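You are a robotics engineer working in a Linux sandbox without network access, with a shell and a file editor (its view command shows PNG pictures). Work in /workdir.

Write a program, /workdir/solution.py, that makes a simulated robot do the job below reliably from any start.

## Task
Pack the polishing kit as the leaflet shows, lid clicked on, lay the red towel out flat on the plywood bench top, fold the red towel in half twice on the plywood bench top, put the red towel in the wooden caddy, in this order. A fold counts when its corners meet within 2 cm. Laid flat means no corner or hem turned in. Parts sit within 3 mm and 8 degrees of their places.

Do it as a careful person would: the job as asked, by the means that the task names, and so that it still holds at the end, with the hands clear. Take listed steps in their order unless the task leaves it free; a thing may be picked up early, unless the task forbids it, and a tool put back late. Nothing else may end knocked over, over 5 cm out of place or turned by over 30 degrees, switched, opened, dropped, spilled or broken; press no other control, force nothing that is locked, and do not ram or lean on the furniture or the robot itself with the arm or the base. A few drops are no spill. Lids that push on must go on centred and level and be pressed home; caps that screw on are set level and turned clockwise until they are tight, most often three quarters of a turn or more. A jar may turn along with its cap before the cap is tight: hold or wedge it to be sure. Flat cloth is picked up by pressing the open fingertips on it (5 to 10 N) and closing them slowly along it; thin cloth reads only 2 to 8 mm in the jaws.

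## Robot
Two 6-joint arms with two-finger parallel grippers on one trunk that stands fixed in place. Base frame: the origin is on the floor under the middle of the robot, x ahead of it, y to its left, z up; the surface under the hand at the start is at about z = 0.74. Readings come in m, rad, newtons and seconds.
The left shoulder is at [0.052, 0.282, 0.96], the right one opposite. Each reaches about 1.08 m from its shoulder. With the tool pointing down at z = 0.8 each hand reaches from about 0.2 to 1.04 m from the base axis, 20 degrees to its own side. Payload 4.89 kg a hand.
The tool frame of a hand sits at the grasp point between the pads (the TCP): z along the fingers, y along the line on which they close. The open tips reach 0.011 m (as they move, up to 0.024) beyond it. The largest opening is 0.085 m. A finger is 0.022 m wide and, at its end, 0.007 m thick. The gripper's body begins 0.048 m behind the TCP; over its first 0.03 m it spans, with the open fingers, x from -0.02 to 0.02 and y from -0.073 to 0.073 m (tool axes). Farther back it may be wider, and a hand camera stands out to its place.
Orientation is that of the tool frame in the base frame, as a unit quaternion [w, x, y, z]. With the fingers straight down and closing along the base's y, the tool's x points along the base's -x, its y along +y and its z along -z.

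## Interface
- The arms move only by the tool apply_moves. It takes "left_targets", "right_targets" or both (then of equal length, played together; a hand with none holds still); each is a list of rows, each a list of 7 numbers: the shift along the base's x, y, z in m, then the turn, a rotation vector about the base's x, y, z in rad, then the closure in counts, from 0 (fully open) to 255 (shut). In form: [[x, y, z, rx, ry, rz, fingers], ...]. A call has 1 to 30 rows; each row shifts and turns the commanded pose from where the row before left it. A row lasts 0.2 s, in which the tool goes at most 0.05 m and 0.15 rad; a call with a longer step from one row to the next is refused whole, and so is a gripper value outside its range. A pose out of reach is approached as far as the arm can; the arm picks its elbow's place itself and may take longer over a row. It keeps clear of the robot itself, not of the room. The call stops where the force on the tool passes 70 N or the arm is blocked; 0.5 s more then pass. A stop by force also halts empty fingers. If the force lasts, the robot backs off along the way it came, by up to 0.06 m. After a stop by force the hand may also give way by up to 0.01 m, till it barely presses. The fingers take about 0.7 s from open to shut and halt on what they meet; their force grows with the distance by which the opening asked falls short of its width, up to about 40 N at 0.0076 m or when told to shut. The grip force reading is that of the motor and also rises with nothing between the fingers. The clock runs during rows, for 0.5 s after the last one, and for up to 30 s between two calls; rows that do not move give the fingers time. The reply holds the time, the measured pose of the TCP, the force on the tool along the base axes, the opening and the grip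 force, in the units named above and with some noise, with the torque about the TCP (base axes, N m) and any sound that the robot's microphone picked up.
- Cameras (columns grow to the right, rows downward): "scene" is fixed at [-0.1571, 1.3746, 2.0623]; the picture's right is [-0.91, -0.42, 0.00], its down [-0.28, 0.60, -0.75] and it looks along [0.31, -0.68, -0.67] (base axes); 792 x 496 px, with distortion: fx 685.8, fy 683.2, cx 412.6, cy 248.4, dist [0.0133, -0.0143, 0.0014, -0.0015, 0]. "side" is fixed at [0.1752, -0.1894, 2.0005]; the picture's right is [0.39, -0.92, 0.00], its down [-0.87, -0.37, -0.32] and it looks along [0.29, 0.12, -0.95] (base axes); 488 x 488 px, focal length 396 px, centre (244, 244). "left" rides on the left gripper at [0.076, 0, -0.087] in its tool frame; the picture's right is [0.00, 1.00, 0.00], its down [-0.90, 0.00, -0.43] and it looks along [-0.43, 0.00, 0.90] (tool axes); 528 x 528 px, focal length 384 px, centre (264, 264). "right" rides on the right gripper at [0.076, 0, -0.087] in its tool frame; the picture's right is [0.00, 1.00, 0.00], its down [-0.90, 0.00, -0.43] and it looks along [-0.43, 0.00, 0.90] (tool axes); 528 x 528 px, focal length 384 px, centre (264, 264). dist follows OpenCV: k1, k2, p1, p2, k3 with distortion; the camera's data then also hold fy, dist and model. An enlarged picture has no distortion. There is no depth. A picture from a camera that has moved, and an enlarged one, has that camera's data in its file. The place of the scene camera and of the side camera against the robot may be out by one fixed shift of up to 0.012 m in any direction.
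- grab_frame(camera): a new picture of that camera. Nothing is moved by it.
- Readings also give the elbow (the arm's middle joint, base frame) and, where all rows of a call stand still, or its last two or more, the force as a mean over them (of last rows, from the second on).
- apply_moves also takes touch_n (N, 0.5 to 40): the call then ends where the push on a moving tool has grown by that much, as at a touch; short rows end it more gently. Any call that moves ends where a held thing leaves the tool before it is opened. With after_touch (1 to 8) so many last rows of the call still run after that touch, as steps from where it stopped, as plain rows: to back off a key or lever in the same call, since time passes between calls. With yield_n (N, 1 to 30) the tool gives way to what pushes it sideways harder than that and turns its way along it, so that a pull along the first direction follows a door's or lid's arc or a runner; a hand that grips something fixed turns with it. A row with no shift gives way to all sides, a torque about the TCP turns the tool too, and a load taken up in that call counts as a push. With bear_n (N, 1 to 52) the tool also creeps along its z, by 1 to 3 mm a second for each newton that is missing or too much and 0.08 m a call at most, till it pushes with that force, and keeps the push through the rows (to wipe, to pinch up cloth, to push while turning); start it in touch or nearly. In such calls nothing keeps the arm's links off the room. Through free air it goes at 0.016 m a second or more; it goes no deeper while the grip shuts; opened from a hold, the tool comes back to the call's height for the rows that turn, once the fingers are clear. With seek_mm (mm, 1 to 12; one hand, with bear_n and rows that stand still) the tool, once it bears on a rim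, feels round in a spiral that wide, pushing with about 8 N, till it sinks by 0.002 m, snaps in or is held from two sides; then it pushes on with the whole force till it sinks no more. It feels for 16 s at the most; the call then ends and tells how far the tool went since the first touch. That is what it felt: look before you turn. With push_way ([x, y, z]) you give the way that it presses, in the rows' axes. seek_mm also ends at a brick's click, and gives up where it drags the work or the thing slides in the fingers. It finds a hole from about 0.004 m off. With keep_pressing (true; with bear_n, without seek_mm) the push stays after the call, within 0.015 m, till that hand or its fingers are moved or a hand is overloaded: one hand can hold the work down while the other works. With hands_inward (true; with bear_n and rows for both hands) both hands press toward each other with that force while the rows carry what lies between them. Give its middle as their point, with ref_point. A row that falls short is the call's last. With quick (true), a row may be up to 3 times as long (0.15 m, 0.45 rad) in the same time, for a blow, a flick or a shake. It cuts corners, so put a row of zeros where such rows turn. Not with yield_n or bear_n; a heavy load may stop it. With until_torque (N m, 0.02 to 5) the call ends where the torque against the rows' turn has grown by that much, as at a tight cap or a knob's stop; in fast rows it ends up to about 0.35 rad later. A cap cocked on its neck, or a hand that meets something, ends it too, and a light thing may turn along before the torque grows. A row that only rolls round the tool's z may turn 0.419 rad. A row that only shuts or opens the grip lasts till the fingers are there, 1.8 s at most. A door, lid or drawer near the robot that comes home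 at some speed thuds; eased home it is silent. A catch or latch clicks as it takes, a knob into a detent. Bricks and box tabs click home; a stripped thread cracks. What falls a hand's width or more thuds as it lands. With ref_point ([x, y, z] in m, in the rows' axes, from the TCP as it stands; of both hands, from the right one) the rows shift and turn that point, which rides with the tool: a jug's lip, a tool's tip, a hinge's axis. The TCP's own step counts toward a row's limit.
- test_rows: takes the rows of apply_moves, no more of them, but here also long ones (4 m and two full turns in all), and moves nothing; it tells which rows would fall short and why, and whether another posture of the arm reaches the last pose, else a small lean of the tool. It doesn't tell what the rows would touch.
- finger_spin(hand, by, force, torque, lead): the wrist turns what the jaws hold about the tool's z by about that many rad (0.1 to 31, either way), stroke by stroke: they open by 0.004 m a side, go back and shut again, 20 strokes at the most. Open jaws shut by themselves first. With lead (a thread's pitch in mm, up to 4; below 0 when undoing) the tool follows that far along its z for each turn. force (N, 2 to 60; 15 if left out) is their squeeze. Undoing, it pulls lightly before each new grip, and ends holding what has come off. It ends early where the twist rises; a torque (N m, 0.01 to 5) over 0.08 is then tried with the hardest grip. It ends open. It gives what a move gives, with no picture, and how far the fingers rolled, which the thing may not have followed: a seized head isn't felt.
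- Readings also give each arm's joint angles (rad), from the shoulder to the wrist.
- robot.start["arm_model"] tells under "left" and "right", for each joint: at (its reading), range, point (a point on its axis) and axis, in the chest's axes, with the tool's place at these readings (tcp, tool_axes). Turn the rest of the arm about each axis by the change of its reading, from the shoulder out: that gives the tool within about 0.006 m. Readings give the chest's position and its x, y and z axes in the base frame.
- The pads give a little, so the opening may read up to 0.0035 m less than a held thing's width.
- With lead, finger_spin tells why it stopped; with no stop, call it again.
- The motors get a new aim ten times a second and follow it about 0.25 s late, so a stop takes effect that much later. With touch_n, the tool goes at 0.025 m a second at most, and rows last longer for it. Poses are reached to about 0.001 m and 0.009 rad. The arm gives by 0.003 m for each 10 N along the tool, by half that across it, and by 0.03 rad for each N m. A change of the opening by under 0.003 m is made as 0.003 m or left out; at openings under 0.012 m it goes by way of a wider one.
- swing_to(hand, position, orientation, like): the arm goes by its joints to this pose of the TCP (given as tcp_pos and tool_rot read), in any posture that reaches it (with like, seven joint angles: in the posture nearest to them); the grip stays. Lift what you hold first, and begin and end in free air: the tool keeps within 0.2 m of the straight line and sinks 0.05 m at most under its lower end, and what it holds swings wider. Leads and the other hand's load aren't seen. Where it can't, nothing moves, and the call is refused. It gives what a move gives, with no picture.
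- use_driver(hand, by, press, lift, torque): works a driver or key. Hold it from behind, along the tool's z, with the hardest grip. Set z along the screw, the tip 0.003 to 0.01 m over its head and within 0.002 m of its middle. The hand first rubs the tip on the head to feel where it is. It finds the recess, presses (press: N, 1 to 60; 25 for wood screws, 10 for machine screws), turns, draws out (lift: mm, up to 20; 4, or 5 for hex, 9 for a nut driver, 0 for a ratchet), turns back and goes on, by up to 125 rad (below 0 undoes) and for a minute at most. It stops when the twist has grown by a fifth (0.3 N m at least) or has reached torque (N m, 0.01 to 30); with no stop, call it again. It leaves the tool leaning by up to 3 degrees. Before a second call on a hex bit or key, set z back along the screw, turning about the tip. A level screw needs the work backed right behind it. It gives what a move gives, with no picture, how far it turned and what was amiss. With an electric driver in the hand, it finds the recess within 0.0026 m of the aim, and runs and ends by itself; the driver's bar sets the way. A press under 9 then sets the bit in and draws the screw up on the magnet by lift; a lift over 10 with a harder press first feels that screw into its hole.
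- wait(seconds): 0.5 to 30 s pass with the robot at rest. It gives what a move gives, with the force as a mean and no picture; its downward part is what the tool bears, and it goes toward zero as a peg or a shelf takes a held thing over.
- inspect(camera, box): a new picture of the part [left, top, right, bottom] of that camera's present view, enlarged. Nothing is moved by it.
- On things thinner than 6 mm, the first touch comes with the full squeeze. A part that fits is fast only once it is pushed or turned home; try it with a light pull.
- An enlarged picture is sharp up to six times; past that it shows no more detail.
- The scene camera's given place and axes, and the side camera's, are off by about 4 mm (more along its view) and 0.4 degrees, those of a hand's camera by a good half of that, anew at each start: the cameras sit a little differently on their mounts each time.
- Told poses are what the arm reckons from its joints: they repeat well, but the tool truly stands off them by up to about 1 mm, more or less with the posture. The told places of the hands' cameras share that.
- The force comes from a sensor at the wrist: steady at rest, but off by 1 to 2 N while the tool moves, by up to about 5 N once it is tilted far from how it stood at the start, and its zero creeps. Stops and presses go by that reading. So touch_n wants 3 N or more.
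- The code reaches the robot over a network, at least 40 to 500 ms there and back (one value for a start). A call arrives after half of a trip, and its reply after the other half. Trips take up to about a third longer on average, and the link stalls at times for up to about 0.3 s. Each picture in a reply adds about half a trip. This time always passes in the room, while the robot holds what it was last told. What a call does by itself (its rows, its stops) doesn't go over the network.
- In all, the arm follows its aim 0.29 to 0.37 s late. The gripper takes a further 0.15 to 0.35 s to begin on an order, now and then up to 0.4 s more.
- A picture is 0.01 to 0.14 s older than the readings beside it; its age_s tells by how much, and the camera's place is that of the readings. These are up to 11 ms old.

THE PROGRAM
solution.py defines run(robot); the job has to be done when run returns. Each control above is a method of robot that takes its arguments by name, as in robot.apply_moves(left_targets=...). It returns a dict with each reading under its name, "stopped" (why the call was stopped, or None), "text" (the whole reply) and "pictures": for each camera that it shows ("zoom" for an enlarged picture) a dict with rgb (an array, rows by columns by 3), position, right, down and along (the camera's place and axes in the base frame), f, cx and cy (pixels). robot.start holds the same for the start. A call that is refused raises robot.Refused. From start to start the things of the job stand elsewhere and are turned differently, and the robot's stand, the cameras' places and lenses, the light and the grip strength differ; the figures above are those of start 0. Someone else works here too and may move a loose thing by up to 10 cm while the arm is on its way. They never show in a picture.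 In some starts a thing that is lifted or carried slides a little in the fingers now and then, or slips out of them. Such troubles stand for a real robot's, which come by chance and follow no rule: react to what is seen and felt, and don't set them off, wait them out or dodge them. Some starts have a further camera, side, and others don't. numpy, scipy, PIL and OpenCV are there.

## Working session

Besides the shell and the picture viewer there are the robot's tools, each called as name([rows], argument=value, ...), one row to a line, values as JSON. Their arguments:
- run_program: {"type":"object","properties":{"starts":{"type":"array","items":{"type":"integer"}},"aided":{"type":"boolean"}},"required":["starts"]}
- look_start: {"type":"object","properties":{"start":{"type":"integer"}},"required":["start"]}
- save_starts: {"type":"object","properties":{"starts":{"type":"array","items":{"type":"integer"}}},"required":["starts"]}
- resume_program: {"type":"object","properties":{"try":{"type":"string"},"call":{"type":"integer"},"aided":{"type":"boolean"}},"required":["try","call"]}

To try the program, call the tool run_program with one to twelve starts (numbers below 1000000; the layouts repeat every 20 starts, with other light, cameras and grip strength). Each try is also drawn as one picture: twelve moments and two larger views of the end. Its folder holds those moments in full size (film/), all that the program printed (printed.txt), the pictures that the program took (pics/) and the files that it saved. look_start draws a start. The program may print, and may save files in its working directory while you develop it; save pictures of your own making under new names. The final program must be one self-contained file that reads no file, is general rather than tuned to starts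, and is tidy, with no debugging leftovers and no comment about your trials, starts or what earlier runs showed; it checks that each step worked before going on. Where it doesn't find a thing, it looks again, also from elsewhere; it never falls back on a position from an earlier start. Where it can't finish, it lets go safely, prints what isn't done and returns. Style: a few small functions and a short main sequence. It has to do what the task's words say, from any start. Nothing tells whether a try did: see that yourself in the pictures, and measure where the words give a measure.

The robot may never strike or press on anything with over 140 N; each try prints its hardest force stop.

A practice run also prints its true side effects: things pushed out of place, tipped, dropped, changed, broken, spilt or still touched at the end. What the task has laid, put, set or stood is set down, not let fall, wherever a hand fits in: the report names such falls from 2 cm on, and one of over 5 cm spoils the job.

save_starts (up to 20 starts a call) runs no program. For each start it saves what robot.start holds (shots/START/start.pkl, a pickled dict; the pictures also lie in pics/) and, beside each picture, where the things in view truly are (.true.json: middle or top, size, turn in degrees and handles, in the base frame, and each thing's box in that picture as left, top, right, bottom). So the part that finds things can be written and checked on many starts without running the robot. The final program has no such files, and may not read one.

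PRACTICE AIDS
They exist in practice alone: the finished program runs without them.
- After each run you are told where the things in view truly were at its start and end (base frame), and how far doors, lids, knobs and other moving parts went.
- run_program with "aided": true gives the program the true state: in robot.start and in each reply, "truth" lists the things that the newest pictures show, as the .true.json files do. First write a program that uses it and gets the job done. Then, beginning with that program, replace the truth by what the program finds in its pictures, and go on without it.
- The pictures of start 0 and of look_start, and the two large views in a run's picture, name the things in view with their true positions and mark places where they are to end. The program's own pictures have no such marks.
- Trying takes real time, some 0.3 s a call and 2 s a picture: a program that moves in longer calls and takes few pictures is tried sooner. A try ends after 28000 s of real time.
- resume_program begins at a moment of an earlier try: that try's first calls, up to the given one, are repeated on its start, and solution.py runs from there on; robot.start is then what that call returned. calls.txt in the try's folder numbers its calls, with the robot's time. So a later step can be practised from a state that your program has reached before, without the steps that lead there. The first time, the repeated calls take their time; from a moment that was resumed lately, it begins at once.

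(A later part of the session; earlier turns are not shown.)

```bash
cd /workdir && cat final.sh && ./final.sh && wc -l solution.py && awk 'length>120' solution.py | wc -l && grep -n '#D' solution.py | head; python -m pyflakes solution.py; head -c 6000 solution.py
```

```text
#!/bin/bash
cd /workdir; python - <<'P'
import glob
parts=[''.join(l for l in open(f) if not l.rstrip().endswith('#D')).strip('\n') for f in sorted(glob.glob('src/[a-y]_*.py'))]
open('solution.py','w').write('\n\n\n'.join(parts)+'\n')
P
python -c "import ast;ast.parse(open('solution.py').read())"; wc -l solution.py
1587 solution.py
1587 solution.py
0
"""Pack the polishing kit, spread the red towel, fold it twice and lay it in the caddy.

A pose is [x, y, z, yaw, pitch, roll] of a TCP in the base frame; at zero angles the fingers point
down and close along y. Lengths are in metres, angles in radians.
"""
from dataclasses import dataclass, field
from itertools import product

import cv2
import numpy as np
from scipy import ndimage
from scipy.optimize import least_squares
from scipy.spatial.transform import Rotation

LEFT, RIGHT = HANDS = ("left", "right")
SIDE, OTHER = {LEFT: 1, RIGHT: -1}, {LEFT: RIGHT, RIGHT: LEFT}
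DOWN = Rotation.from_quat([0, 1, 0, 0])
UP = np.array([0.0, 0.0, 1.0])
AHEAD, ASIDE = np.eye(2)
BENCH = 0.74
OPEN = 0.085
LENS = np.array([0.076, 0.0, -0.087])       # hand camera, in the tool frame
PARKED = {LEFT: (0.36, 0.46, 1.05, 0, 0, 0), RIGHT: (0.40, -0.30, 1.05, 0, 0, 0)}


class Trouble(Exception):
    """A step did not work."""


# ---------------------------------------------------------------- geometry

def unit(v):
    return np.asarray(v, float) / np.linalg.norm(v)


def across(v):
    """The level vector a quarter turn to the left of v."""
    return np.array([-v[1], v[0]])


def heading(angle):
    return np.array([np.cos(angle), np.sin(angle)])


def bearing(v):
    return np.arctan2(v[1], v[0])


def at(xy, height=0.0):
    """The point at this height over the bench."""
    return np.array([xy[0], xy[1], BENCH + height])


def attitude(angles):
    return Rotation.from_euler("ZYX", angles) * DOWN


def posed(point, offset, angles):
    """The pose that brings a point of the tool frame (offset) to a point of the base frame."""
    return np.r_[point - attitude(angles).apply(np.array(offset, float)), angles]


def shifted(pose, shift):
    return np.r_[pose[:3] + shift, pose[3:]]


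def steps_along(poses):
    """The shift and the turn from each pose to the next."""
    turns = attitude(poses[:, 3:])
    return np.c_[np.diff(poses[:, :3], axis=0), (turns[1:] * turns[:-1].inv()).as_rotvec()]


def tip_reach(width):
    """How far the fingertips stand beyond the TCP at this opening."""
    return np.sqrt(0.0575 ** 2 - (width / 2 - 0.0055) ** 2) - 0.033


def arm_balls(hand, pose):
    """The arm's spare at this pose, and balls (x, y, z, radius) that cover wrist and forearm.

    The spare runs out as the arm stretches, and as the hand points so far outward that it nears its own wrist.
    """
    along = attitude(pose[3:]).apply(UP)
    shoulder = np.array([0.06, 0.42 * SIDE[hand], 0.96])
    third = pose[:3] - 0.242 * along
    span = third - shoulder
    swing = bearing(span) + SIDE[hand] * np.arcsin(min(1, 0.134 / np.hypot(*span[:2])))
    normal = np.r_[across(heading(swing)), 0]
    back = -unit(np.cross(along, normal))
    second = third + 0.1 * back
    first = second + 0.134 * SIDE[hand] * normal
    stretch = np.linalg.norm(first - shoulder)
    bend = np.sqrt(max(0, 0.167 - stretch ** 2 / 4))
    elbow = (shoulder + first) / 2 + bend * np.cross(unit(first - shoulder), normal)
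    centres = [third, second + 0.02 * back, first + 0.015 * SIDE[hand] * normal, *np.linspace(first, elbow, 5)[1:]]
    return min(0.817 - stretch, 0.2 * (0.75 - SIDE[hand] * along @ normal)), np.c_[centres, [0.06] * 7]


# ---------------------------------------------------------------- motion

class Arms:
    """Moves the hands along waypoints, always starting from where they are measured to be."""

    def __init__(self, robot):
        self.robot = robot
        self.now = robot.start
        self.clicked = False
        self.asked = {hand: OPEN if self.width(hand) > 0.08 else 0.0 for hand in HANDS}

    def pose(self, hand):
        turn = Rotation.from_quat(np.roll(self.now[hand + "_tool_rot"], -1))
        return np.r_[self.now[hand + "_tcp_pos"], (turn * DOWN.inv()).as_euler("ZYX")]

    def width(self, hand):
        return self.now[hand + "_grip_width"]

    def force(self, hand):
        return np.array(self.now[hand + "_force"])

    def send(self, steps, widths, **options):
        """Play steps and openings for each hand; tell whether all of them ran."""
        rows = {hand + "_targets": np.c_[steps[hand], np.interp(widths[hand], (0, OPEN), (255, 0))].tolist()
                for hand in steps}
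        for first in range(0, len(next(iter(rows.values()))), 30):
            chunk = {name: part[first:first + 30] for name, part in rows.items()}
            self.now = self.robot.apply_moves(**chunk, **options)
            self.clicked |= any(line.startswith("heard") and ("snap" in line or "click" in line)
                                for line in self.now["text"].splitlines())
            if self.now["stopped"]:
                return False
        return True

    def move(self, paths, step=0.04, width=None, rest=0, **options):
        """Lead the hands together through their waypoints, at most `step` a row.

        One width is taken up at once; with one for each waypoint, the jaws keep pace with the hands.
        """
        tracks, progress = {hand: [self.pose(hand)] for hand in paths}, []
        for done, goals in enumerate(zip(*paths.values())):
            legs = [np.array(goal, float) - tracks[hand][-1] for hand, goal in zip(paths, goals)]
            count = 1 + int(max(max(np.linalg.norm(leg[:3]) / step,
                                    np.abs(leg[3:]).sum() / min(0.14, 6 * step + 0.02)) for leg in legs))
            shares = np.arange(1, count + 1) / count
            progress += list(done + shares)
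            for hand, leg in zip(paths, legs):
                tracks[hand] += list(tracks[hand][-1] + np.outer(shares, leg))
        steps, widths = {}, {}
        for hand, track in tracks.items():
            steps[hand] = steps_along(np.array(track + track[-1:] * rest))
            marks = np.r_[self.asked[hand], width] if np.ndim(width) else [self.asked[hand] if width is None else width]
            widths[hand] = np.interp(progress + progress[-1:] * rest, range(len(marks)), marks)
            self.a
python3.13: No module named pyflakes
```

```bash
cd /workdir && sed -n 125,560p solution.py
```

```text
            chunk = {name: part[first:first + 30] for name, part in rows.items()}
            self.now = self.robot.apply_moves(**chunk, **options)
            self.clicked |= any(line.startswith("heard") and ("snap" in line or "click" in line)
                                for line in self.now["text"].splitlines())
            if self.now["stopped"]:
                return False
        return True

    def move(self, paths, step=0.04, width=None, rest=0, **options):
        """Lead the hands together through their waypoints, at most `step` a row.

        One width is taken up at once; with one for each waypoint, the jaws keep pace with the hands.
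        """
        tracks, progress = {hand: [self.pose(hand)] for hand in paths}, []
        for done, goals in enumerate(zip(*paths.values())):
            legs = [np.array(goal, float) - tracks[hand][-1] for hand, goal in zip(paths, goals)]
            count = 1 + int(max(max(np.linalg.norm(leg[:3]) / step,
                                    np.abs(leg[3:]).sum() / min(0.14, 6 * step + 0.02)) for leg in legs))
            shares = np.arange(1, count + 1) / count
            progress += list(done + shares)
            for hand, leg in zip(paths, legs):
                tracks[hand] += list(tracks[hand][-1] + np.outer(shares, leg))
        steps, widths = {}, {}
        for hand, track in tracks.items():
            steps[hand] = steps_along(np.array(track + track[-1:] * rest))
            marks = np.r_[self.asked[hand], width] if np.ndim(width) else [self.asked[hand] if width is None else width]
            widths[hand] = np.interp(progress + progress[-1:] * rest, range(len(marks)), marks)
            self.asked[hand] = marks[-1]
        return self.send(steps, widths, **options)

    def lead(self, paths, **options):
        """Move, and make sure that the hands get there."""
        if not self.move(paths, **options) or not self.stand_at({hand: path[-1] for hand, path in paths.items()}):
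            raise Trouble(self.now["stopped"] or "a hand does not get to its place")

    def stand_at(self, poses):
        return all(np.linalg.norm(self.pose(hand)[:3] - pose[:3]) < 0.007 for hand, pose in poses.items())

    def reaches(self, paths):
        """Whether the arms can get through these waypoints."""
        rows = {}
        for hand, path in paths.items():
            steps = steps_along(np.array([self.pose(hand), *path]))
            rows[hand + "_targets"] = np.c_[steps, np.zeros(len(steps))].tolist()
        return "short" not in self.robot.test_rows(**rows)["text"]

    def go(self, hand, *waypoints, **options):
        return self.move({hand: waypoints}, **options)

    def settle(self, hand, pose):
        """Correct the last fraction of a millimetre; tell whether the pose is reached."""
        for _ in range(3):
            if np.linalg.norm(self.pose(hand)[:2] - pose[:2]) < 0.0004:
                break
            self.go(hand, pose, step=0.01, rest=1)
        return np.linalg.norm(self.pose(hand)[:3] - pose[:3]) < 0.003

    def jaws(self, hands, width, rows=1, **options):
        """Change the opening evenly over some rows while the hands stand still."""
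        widths = {hand: np.linspace(self.asked[hand], width, rows + 1)[1:] for hand in hands}
        self.asked.update(dict.fromkeys(hands, width))
        return self.send({hand: np.zeros((rows, 6)) for hand in hands}, widths, **options)

    def raise_by(self, hands, height, **options):
        return self.move({hand: [shifted(self.pose(hand), height * UP)] for hand in hands}, **options)

    def travel(self, goals, over=0.12, **options):
        """Rise until the TCPs are `over` the bench, cross, and come down to the goals."""
        paths = {}
        for hand, goal in goals.items():
            ends = [self.pose(hand), np.array(goal, float)]
            paths[hand] = [shifted(end, max(0, BENCH + over - end[2]) * UP) for end in ends] + ends[1:]
        there = self.move(paths, **options) and self.stand_at(goals)
        return there

    def park(self, *hands):
        if not self.stand_at({hand: PARKED[hand] for hand in hands}):
            self.travel({hand: PARKED[hand] for hand in hands}, 0.15, width=OPEN)


# ---------------------------------------------------------------- keeping clear

CADDY_HALF = np.array([0.118, 0.155])
CADDY_TOP, BLOCK_TOP, SOCKET_FLOOR, TRAY_FLOOR = 0.030, 0.027, 0.012, 0.005
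BLOCK_EDGE, SOCKET_ROW = 0.075, 0.112       # across the caddy, from its middle
TRAY = (0.0, -0.037)


def to_caddy(caddy, xy):
    along = heading(caddy[2])
    return (xy - caddy[:2]) @ np.c_[along, across(along)]


def from_caddy(caddy, xy):
    along = heading(caddy[2])
    return caddy[:2] + np.asarray(xy) @ np.array([along, across(along)])


def hand_balls(pose, width):
    """Balls (x, y, z, radius) that cover fingers, gripper and camera; the fingertips come first."""
    half, tip = width / 2, tip_reach(width)
    balls = [(x, side * y, z, radius) for x, y, z, radius in [
        (-0.008, half + 0.004, tip - 0.004, 0.004), (0.008, half + 0.004, tip - 0.004, 0.004),
        (0, half + 0.004, tip - 0.022, 0.011), (0, half + 0.012, tip - 0.045, 0.016),
        (0, 0.05, -0.065, 0.024)] for side in (-1, 1)]
    balls = np.array(balls + [(0, 0, -0.07, 0.025), (0, 0, -0.12, 0.045), (0.085, 0, -0.1, 0.03)])
    return np.c_[pose[:3] + attitude(pose[3:]).apply(balls[:, :3]), balls[:, 3]]


@dataclass
class Room:
    """What has been seen of the surroundings."""
    front: float = None                     # x of the bench's near edge
    wall: float = None                      # y of the bench's right edge, where the wall begins
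    leaflet: float = None                   # x of the leaflet's foot
    caddy: np.ndarray = None                # x, y, yaw
    places: dict = field(default_factory=dict)      # for each part, its foot and its axis
    towel: list = field(default_factory=list)       # points that the towel covers
    setbacks: int = 0                       # after each one, the hand looks and reaches a little differently

    def level(self, xy):
        """The height of what a thing at this place rests on."""
        local = to_caddy(self.caddy, xy[:2])
        if (np.abs(local) > CADDY_HALF).any():
            return 0.0
        return CADDY_TOP if local[1] > BLOCK_EDGE else TRAY_FLOOR

    def off_walls(self, points):
        """The points' level distance from the caddy's walls and socket block."""
        local = to_caddy(self.caddy, points[..., :2])
        outside = (np.abs(local) - CADDY_HALF).max(axis=-1)
        return np.maximum(outside, np.minimum(-outside - 0.008, BLOCK_EDGE - local[..., 1]))

    def home(self):
        """Where the flat towel's middle is in good reach of both hands and clear of the caddy."""
        corners = from_caddy(self.caddy, CADDY_HALF * list(product((-1, 1), repeat=2)))
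        return np.array([self.front + 0.2, max(0.04, corners[:, 1].max() + 0.2)])

    def obstacles(self, points, ignore=()):
        """For each low obstacle, the points' level distance from it and their height over it."""
        found = [] if "caddy" in ignore else [(self.off_walls(points), points[:, 2] - BENCH - CADDY_TOP)]
        for part, (foot, axis) in self.places.items():
            if part not in ignore:
                along = np.clip((points[:, :2] - foot[:2]) @ axis[:2], 0, part.height)
                aside = np.linalg.norm(points[:, :2] - foot[:2] - np.outer(along, axis[:2]), axis=1)
                top = foot[2] + (part.height if axis[2] > 0.5 else part.radius)
                found.append((aside - part.radius, points[:, 2] - top))
        return found

    def clearance(self, hand, pose, width, ignore=()):
        """The least room left to hand and wrist at this pose; the arm's spare counts as room too."""
        spare, arm = arm_balls(hand, pose)
        balls = np.r_[hand_balls(pose, width), arm]
        x, y, z, radius = balls.T
        gaps = [y - self.wall, 0.8 * (self.leaflet - x) + 0.58 * (z - BENCH), np.where(radius > 0.02, z - BENCH, 1)]
        gaps += [np.maximum(aside, above) for aside, above in self.obstacles(balls, ignore)]
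        return min(spare - 0.005, (np.array(gaps) - radius).min())

    def best_pose(self, hand, options, width, ignore=(), enough=0.02):
        """Of (pose, cost) options, the cheapest one that leaves room; and its worth."""
        worths = [min(self.clearance(hand, pose, width, ignore), enough) - cost for pose, cost in options]
        best = np.argmax([worth + 0.002 * np.sin(self.setbacks * (pose[3] + 1))
                          for worth, (pose, _) in zip(worths, options)])
        return options[best][0], worths[best]


# ---------------------------------------------------------------- seeing

# log(red/green), log(green/blue) and log(green), each less that of the bench top: middle, spread
COLOURS = {
    "wood": ((0.01, 0.0, -0.15), (0.04, 0.07, 0.40)),
    "pale": ((-0.06, -0.09, 0.10), (0.03, 0.05, 0.25)),
    "tray": ((0.21, 0.0, -0.40), (0.06, 0.09, 0.30)),
    "towel": ((0.60, -0.27, -0.65), (0.20, 0.07, 0.45)),
    "yellow": ((0.04, 0.55, 0.0), (0.08, 0.16, 0.30)),
    "grey": ((-0.15, -0.28, 0.15), (0.05, 0.07, 0.35)),
    "black": ((-0.13, -0.28, -1.15), (0.09, 0.12, 0.45)),
    "red": ((0.52, 0.13, -1.00), (0.12, 0.12, 0.30)),
    "brown": ((0.27, 0.16, -1.10), (0.08, 0.12, 0.25)),
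    "green": ((-0.33, 0.04, -0.90), (0.14, 0.09, 0.30)),
}


def bench_tint(tint, guess, spread):
    """The typical tint of the bright pixels whose colour is about as guessed."""
    wood = (np.abs(tint[..., :2] - guess[:2]) < spread).all(axis=2) & (tint[..., 2] > 3.9)
    return np.median(tint[wood], axis=0) if wood.any() else np.float32(guess)


class View:
    """A picture of a hand camera.

    `mount` is the camera's shift and turn from its told place; `bench` is the tint that the bench top has for it.
    """

    def __init__(self, picture, mount=np.zeros(6), bench=None):
        self.picture = picture
        self.remount(mount)
        light = np.log(cv2.GaussianBlur(picture["rgb"].astype(np.float32), (0, 0), 0.7) + 4)
        tint = np.dstack([light[..., 0] - light[..., 1], light[..., 1] - light[..., 2], light[..., 1]])
        if bench is None:                   # the bench top must then fill much of the picture
            bench = bench_tint(tint, (0.1, 0.3, 5.0), (0.3, 0.18))
        self.bench = bench_tint(tint, bench, (0.1, 0.12))
        self.tint = tint - self.bench
        odds = {name: (1 + (((self.tint - middle) / spread) ** 2).sum(axis=2) / 8) ** -6
                for name, (middle, spread) in COLOURS.items()}
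        total = sum(odds.values())
        self.shares = {name: (odd / total).astype(np.float32) for name, odd in odds.items()}
        lacquer = cv2.GaussianBlur(self.shares["red"], (0, 0), 8) > 0.15    # its gloss and its shade count too
        self.shares["red"] += lacquer * (self.shares["towel"] + self.shares["brown"])
        self.shares["pale"] += self.shares["grey"]

    def remount(self, mount):
        axes = np.array([self.picture[name] for name in ("right", "down", "along")])
        self.place = self.picture["position"] + mount[:3] @ axes
        self.axes = Rotation.from_rotvec(mount[3:]).as_matrix() @ axes
        self.centre = np.array([self.picture["cx"], self.picture["cy"]]) - 0.5

    def pixel(self, points):
        seen = (points - self.place) @ self.axes.T
        return self.centre + self.picture["f"] * seen[..., :2] / np.maximum(seen[..., 2:], 0.01)

    def point(self, pixel, z):
        """Where the ray of a pixel meets the level z."""
        ray = np.r_[(pixel - self.centre) / self.picture["f"], 1] @ self.axes
        return self.place + ray * (z - self.place[2]) / ray[2]

    def sample(self, image, points):
        where = self.pixel(points).astype(np.float32)
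        return cv2.remap(image, where[..., 0], where[..., 1], cv2.INTER_LINEAR)

    def chart(self, image, corner, size, cell, height=0.0):
        """The image laid out on a level grid, rows along x and columns along y."""
        grid = np.moveaxis(np.indices(size), 0, -1) * cell + corner
        return self.sample(image, np.dstack([grid, np.full(size, BENCH + height)]))


def peak(scores, blur=1.0):
    """The highest score and its (row, column), to a fraction of a cell."""
    scores = np.pad(cv2.GaussianBlur(scores, (0, 0), blur), 1, mode="edge")
    row, column = np.array(np.unravel_index(scores[1:-1, 1:-1].argmax(), np.subtract(scores.shape, 2))) + 1
    lines = scores[row - 1:row + 2, column], scores[row, column - 1:column + 2]
    fine = [(c - a) / (2 * (2 * b - a - c) + 1e-9) for a, b, c in lines]
    return scores[row, column], np.array([row, column]) - 1 + fine


# ---------------------------------------------------------------- the kit

@dataclass(eq=False)
class Part:
    """A round part of the kit."""
    name: str
    profile: list           # (height, radius, colour of the band below), from the foot up
    keys: list              # the colours that give it away
    sure: float             # the match from which on it counts as found
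    grip: float             # height of the fingertips over its foot when it is held
    socket: float           # its socket's place along the caddy

    def __post_init__(self):
        self.radius, self.height = self.profile[0][1], self.profile[-1][0]


TIN = Part("wax tin", [(0, .026, None), (0, .026, None), (.02, .026, "green"), (.03, .026, None), (.03, .0245, None),
                       (.03, 0, "yellow")], ["yellow", "green"], 0.55, 0.020, -0.0765)
LID = Part("tin lid", [(0, .028, None), (.01, .028, None), (.01, .0275, None), (.01, 0, "grey")],
           ["grey"], 0.55, 0.002, -0.0765)
BRUSH = Part("brush", [(0, .017, None), (.002, .016, None), (.017, .016, "red"), (.031, .0135, "red"),
                       (.042, .0155, "red"), (.066, .018, None), (.072, .016, "pale")], ["red"], 0.4, 0.026, -0.0135)
PHIAL = Part("phial", [(0, .014, None), (.0175, .014, "brown"), (.044, .014, None), (.0495, .014, "brown"),
                       (.058, .0095, "brown"), (.072, .0095, "black")], ["black"], 0.3, 0.026, 0.0415)
STICK = Part("wax stick", [(0, .011, None), (.05, .011, "yellow")], ["yellow"], 0.55, 0.026, 0.0895)
KIT = [TIN, LID, BRUSH, PHIAL, STICK]
CHAMFER = 0.00125


def stencils(view, part, foot, axis, sunk):
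    """For each colour of the part, weights that favour it where it would show and not round about."""
    side = unit(np.cross(axis, [0.3, 0.5, 0.01]))
    turns = np.linspace(0, 2 * np.pi, 32)
    circle = np.outer(np.cos(turns), side) + np.outer(np.sin(turns), np.cross(axis, side))
    rings = np.array([view.pixel(foot + max(height, sunk) * axis + radius * circle)
                      for height, radius, _ in part.profile])
    rim = int(np.clip(0.25 * np.ptp(rings[0], axis=0).max(), 2, 12))
    corner = np.floor(rings.min(axis=(0, 1))) - rim
    size = np.minimum(rings.max(axis=(0, 1)) - corner + rim + 1, 600).astype(int)
    drawing = np.zeros(size[::-1], np.uint8)
    colours = [colour or (None if axis[2] > 0.5 else "pale") for _, _, colour in part.profile]
    for band in range(1, len(rings))[::1 if (view.place - foot) @ axis > 0 else -1]:
        hull = cv2.convexHull(np.int32(16 * (rings[band - 1:band + 1] - corner).reshape(-1, 2)))
        cv2.fillConvexPoly(drawing, hull, 1 + colours.index(colours[band]), shift=4)
    shown = {colour: drawing == 1 + colours.index(colour) for colour in colours[1:] if colour}
    trust = dict.fromkeys(shown, 1) | {"pale": 0.25 if axis[2] > 0.5 else 0.6}      # bristles turn grey in the shade
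    area = max(sum(trust[colour] * shown[colour].sum() for colour in shown), 0.3 * np.count_nonzero(drawing), 1)
    return corner, size, {
        colour: np.float32((2 * mask - (ndimage.distance_transform_edt(~mask) <= rim)) * trust[colour] / area)
        for colour, mask in shown.items()}


def fit_part(view, part, foot, axis=UP, reach=12, rounds=3, sunk=0.0):
    """Shift the part on its level until it matches the picture best: (score up to 1, foot)."""
    for _ in range(rounds):
        corner, size, weights = stencils(view, part, foot, axis, sunk)
        crop = np.c_[np.eye(2), reach - corner]
        score, shift = peak(sum(
            cv2.matchTemplate(cv2.warpAffine(view.shares[colour], crop, tuple(size + 2 * reach)), weight, cv2.TM_CCORR)
            for colour, weight in weights.items()))
        middle = foot + axis * part.height / 2
        foot = foot + view.point(view.pixel(middle) + shift[::-1] - reach, middle[2]) - middle
    return score, foot


def fit_lying(view, part, middle, angles=np.arange(0, 6.2, 0.39)):
    """The best match of the part on its side, near this middle and one of these directions: (score, foot, axis)."""
    def lying(angle, middle, reach):
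        axis = np.r_[heading(angle), 0]
        score, foot = fit_part(view, part, middle - axis * part.height / 2, axis, reach, rounds=1)
        return score, angle, foot + axis * part.height / 2

    reach = int(0.036 * view.picture["f"] / np.linalg.norm(middle - view.place))
    score, angle, middle = max(lying(angle, middle, reach) for angle in angles)
    for step in (0.13, 0.04):
        score, angle, middle = max(lying(angle + turn * step, middle, 8) for turn in range(-2, 3))
    axis = np.r_[heading(angle), 0]
    return score, middle - axis * part.height / 2, axis


def patches(view, part):
    """The middle pixel and the size of each patch of the part's colours."""
    for colour in part.keys:
        _, _, stats, middles = cv2.connectedComponentsWithStats(np.uint8(view.shares[colour] > 0.5))
        yield from ((middle, size) for middle, size in zip(middles[1:], stats[1:, 4]) if 25 < size < 30000)


def find_caddy(view, packed):
    """The caddy by its brown tray and walls, its dark empty sockets and the tin in it: (score, [x, y, yaw])."""
    cell, corner, size = 0.003, np.array([0.2, -0.9]), (320, 380)
    brown = view.chart(view.shares["tray"], corner, size, cell, BLOCK_TOP)
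    dark = view.chart(np.clip(-view.tint[..., 2], 0, 0.8), corner, size, cell, BLOCK_TOP)
    tin = view.chart(view.shares["grey" if LID in packed else "yellow"], corner, size, cell, SOCKET_FLOOR + TIN.height)
    grid = (np.moveaxis(np.indices((141, 141)), 0, -1) - 70) * cell

    def contrast(chart, inside, outside):
        return cv2.matchTemplate(chart, np.float32(inside / inside.sum() - outside / outside.sum()), cv2.TM_CCORR)

    def match(yaw):
        local = to_caddy(np.array([0, 0, yaw]), grid)
        beyond = (np.abs(local) - CADDY_HALF).max(axis=2)
        block = (local[..., 1] > BLOCK_EDGE) & (beyond < -0.008)
        scores = contrast(brown, (beyond < 0) & ~block, block | (abs(beyond - 0.014) < 0.008))
        for part in (TIN, BRUSH, PHIAL, STICK):
            rim = np.linalg.norm(local - [part.socket, SOCKET_ROW], axis=2) - part.radius - CHAMFER
            if part not in packed:
                scores += 0.25 * contrast(dark, abs(rim + 0.004) < 0.004, abs(rim - 0.004) < 0.004)
            elif part is TIN:
                scores += 0.35 * contrast(tin, rim < -0.002, abs(rim - 0.008) < 0.006)
        score, where = peak(scores)
        return score, (*(corner + (where + 70) * cell), yaw)

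    yaw = max(map(match, np.arange(-np.pi, np.pi, 0.08)))[1][2]
    score, caddy = max(map(match, yaw + np.arange(-0.06, 0.061, 0.01)))
    return score, np.array(caddy)


def caddy_stays(view, caddy):
    """Whether the socket block still shows where it was, with brown wood on both sides."""
    along = np.linspace(-0.105, 0.105, 60)
    agreement = []
    for row, height, brown in [(0.06, TRAY_FLOOR, 1), (0.081, BLOCK_TOP, 0), (0.143, BLOCK_TOP, 0),
                               (0.151, CADDY_TOP, 1)]:
        points = np.c_[from_caddy(caddy, np.c_[along, [row] * 60]), [BENCH + height] * 60]
        shown = (np.abs(view.pixel(points) - [264, 130]) < [255, 125]).all(axis=1)
        share = view.sample(view.shares["tray"] + view.shares["brown"], points[None])[0]
        agreement += list(np.abs(share - brown)[shown] < 0.5)
    return len(agreement) < 20 or np.mean(agreement) > 0.65


def fit_socket(view, part, guess, reach=0.012):
    """The rim of a part's socket near the guess: (share of the rim that shows, middle)."""
    cell, radius = 0.0002, part.radius + CHAMFER
    half, free = int(radius / cell) + 6, int(reach / cell)
    corner = guess - (half + free) * cell
    chart = view.chart(view.tint[..., 2].copy(), corner, (2 * (half + free) + 1,) * 2, cell, BLOCK_TOP)
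    slope = np.dstack(np.gradient(cv2.GaussianBlur(chart, (0, 0), 1.2)))
    slope /= np.linalg.norm(slope, axis=2, keepdims=True) + 0.004
    grid = (np.moveaxis(np.indices((2 * half + 1,) * 2), 0, -1) - half) * cell
    span = np.linalg.norm(grid, axis=2, keepdims=True) + 1e-9
    ring = np.exp(-0.5 * ((span - radius) / 0.0003) ** 2)
    score, where = peak(cv2.matchTemplate(slope, np.float32(ring * grid / span / ring.sum()), cv2.TM_CCORR))
    return score, corner + (where + half) * cell


def find_edges(view, room):
    """Note the bench's near and right edges and the leaflet's foot, as far as they show."""
    cell, corner, size = 0.004, np.array([0.2, -0.9]), (240, 280)
    seen = view.chart(np.ones(view.tint.shape[:2], np.float32), corner, size, cell) > 0.99
    grey = view.chart(view.shares["grey"] + view.shares["black"], corner, size, cell) > 0.5
    top = ndimage.binary_opening(seen & ~grey, iterations=3)
    pieces, _ = ndimage.label(top)
    top = ndimage.binary_fill_holes(pieces == np.bincount(pieces[top]).argmax())
    near, right = top.argmax(axis=0), top.argmax(axis=1)
    room.front = corner[0] + cell * (2 + np.percentile(near[top.any(axis=0)], 40))
    first = int((room.front - corner[0]) / cell)
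    room.wall = corner[1] + cell * (2 + np.percentile(right[first + 5:first + 50], 60))
    paper = view.chart(view.shares["grey"], corner, size, cell)[first + 80:first + 135, 100:200] > 0.5
    rows = np.flatnonzero(paper.mean(axis=1) > 0.25)
    room.leaflet = corner[0] + cell * (first + 80 + (rows[0] if len(rows) else 35))


def calibrate(sightings):
    """The camera mounting that brings together the sightings (view, pixel, z) of one point."""
    def errors(guess):
        misses = [guess[:6] / [0.0025, 0.0025, 0.003, 0.004, 0.004, 0.004]]
        for view, pixel, z in sightings:
            view.remount(guess[:6])
            point = view.point(pixel, z)
            misses.append((point[:2] - guess[6:]) / (0.003 * np.linalg.norm(point - view.place)))
        return np.concatenate(misses)

    view, pixel, z = sightings[-1]
    return least_squares(errors, np.r_[np.zeros(6), view.point(pixel, z)[:2]], x_scale=0.001).x[:6]


# ---------------------------------------------------------------- finding the kit

class Job:
    """The robot and all that it has found out."""

    def __init__(self, robot):
        self.robot, self.arms, self.room = robot, Arms(robot), Room()
        self.mounts = {hand: np.zeros(6) for hand in HANDS}
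        self.tints = {}                     # of the bench top, from each camera's first and wide view
        self.packed = []
        self.grip = None
        self.lid_upturned = False

    def look(self, hand=RIGHT):
```

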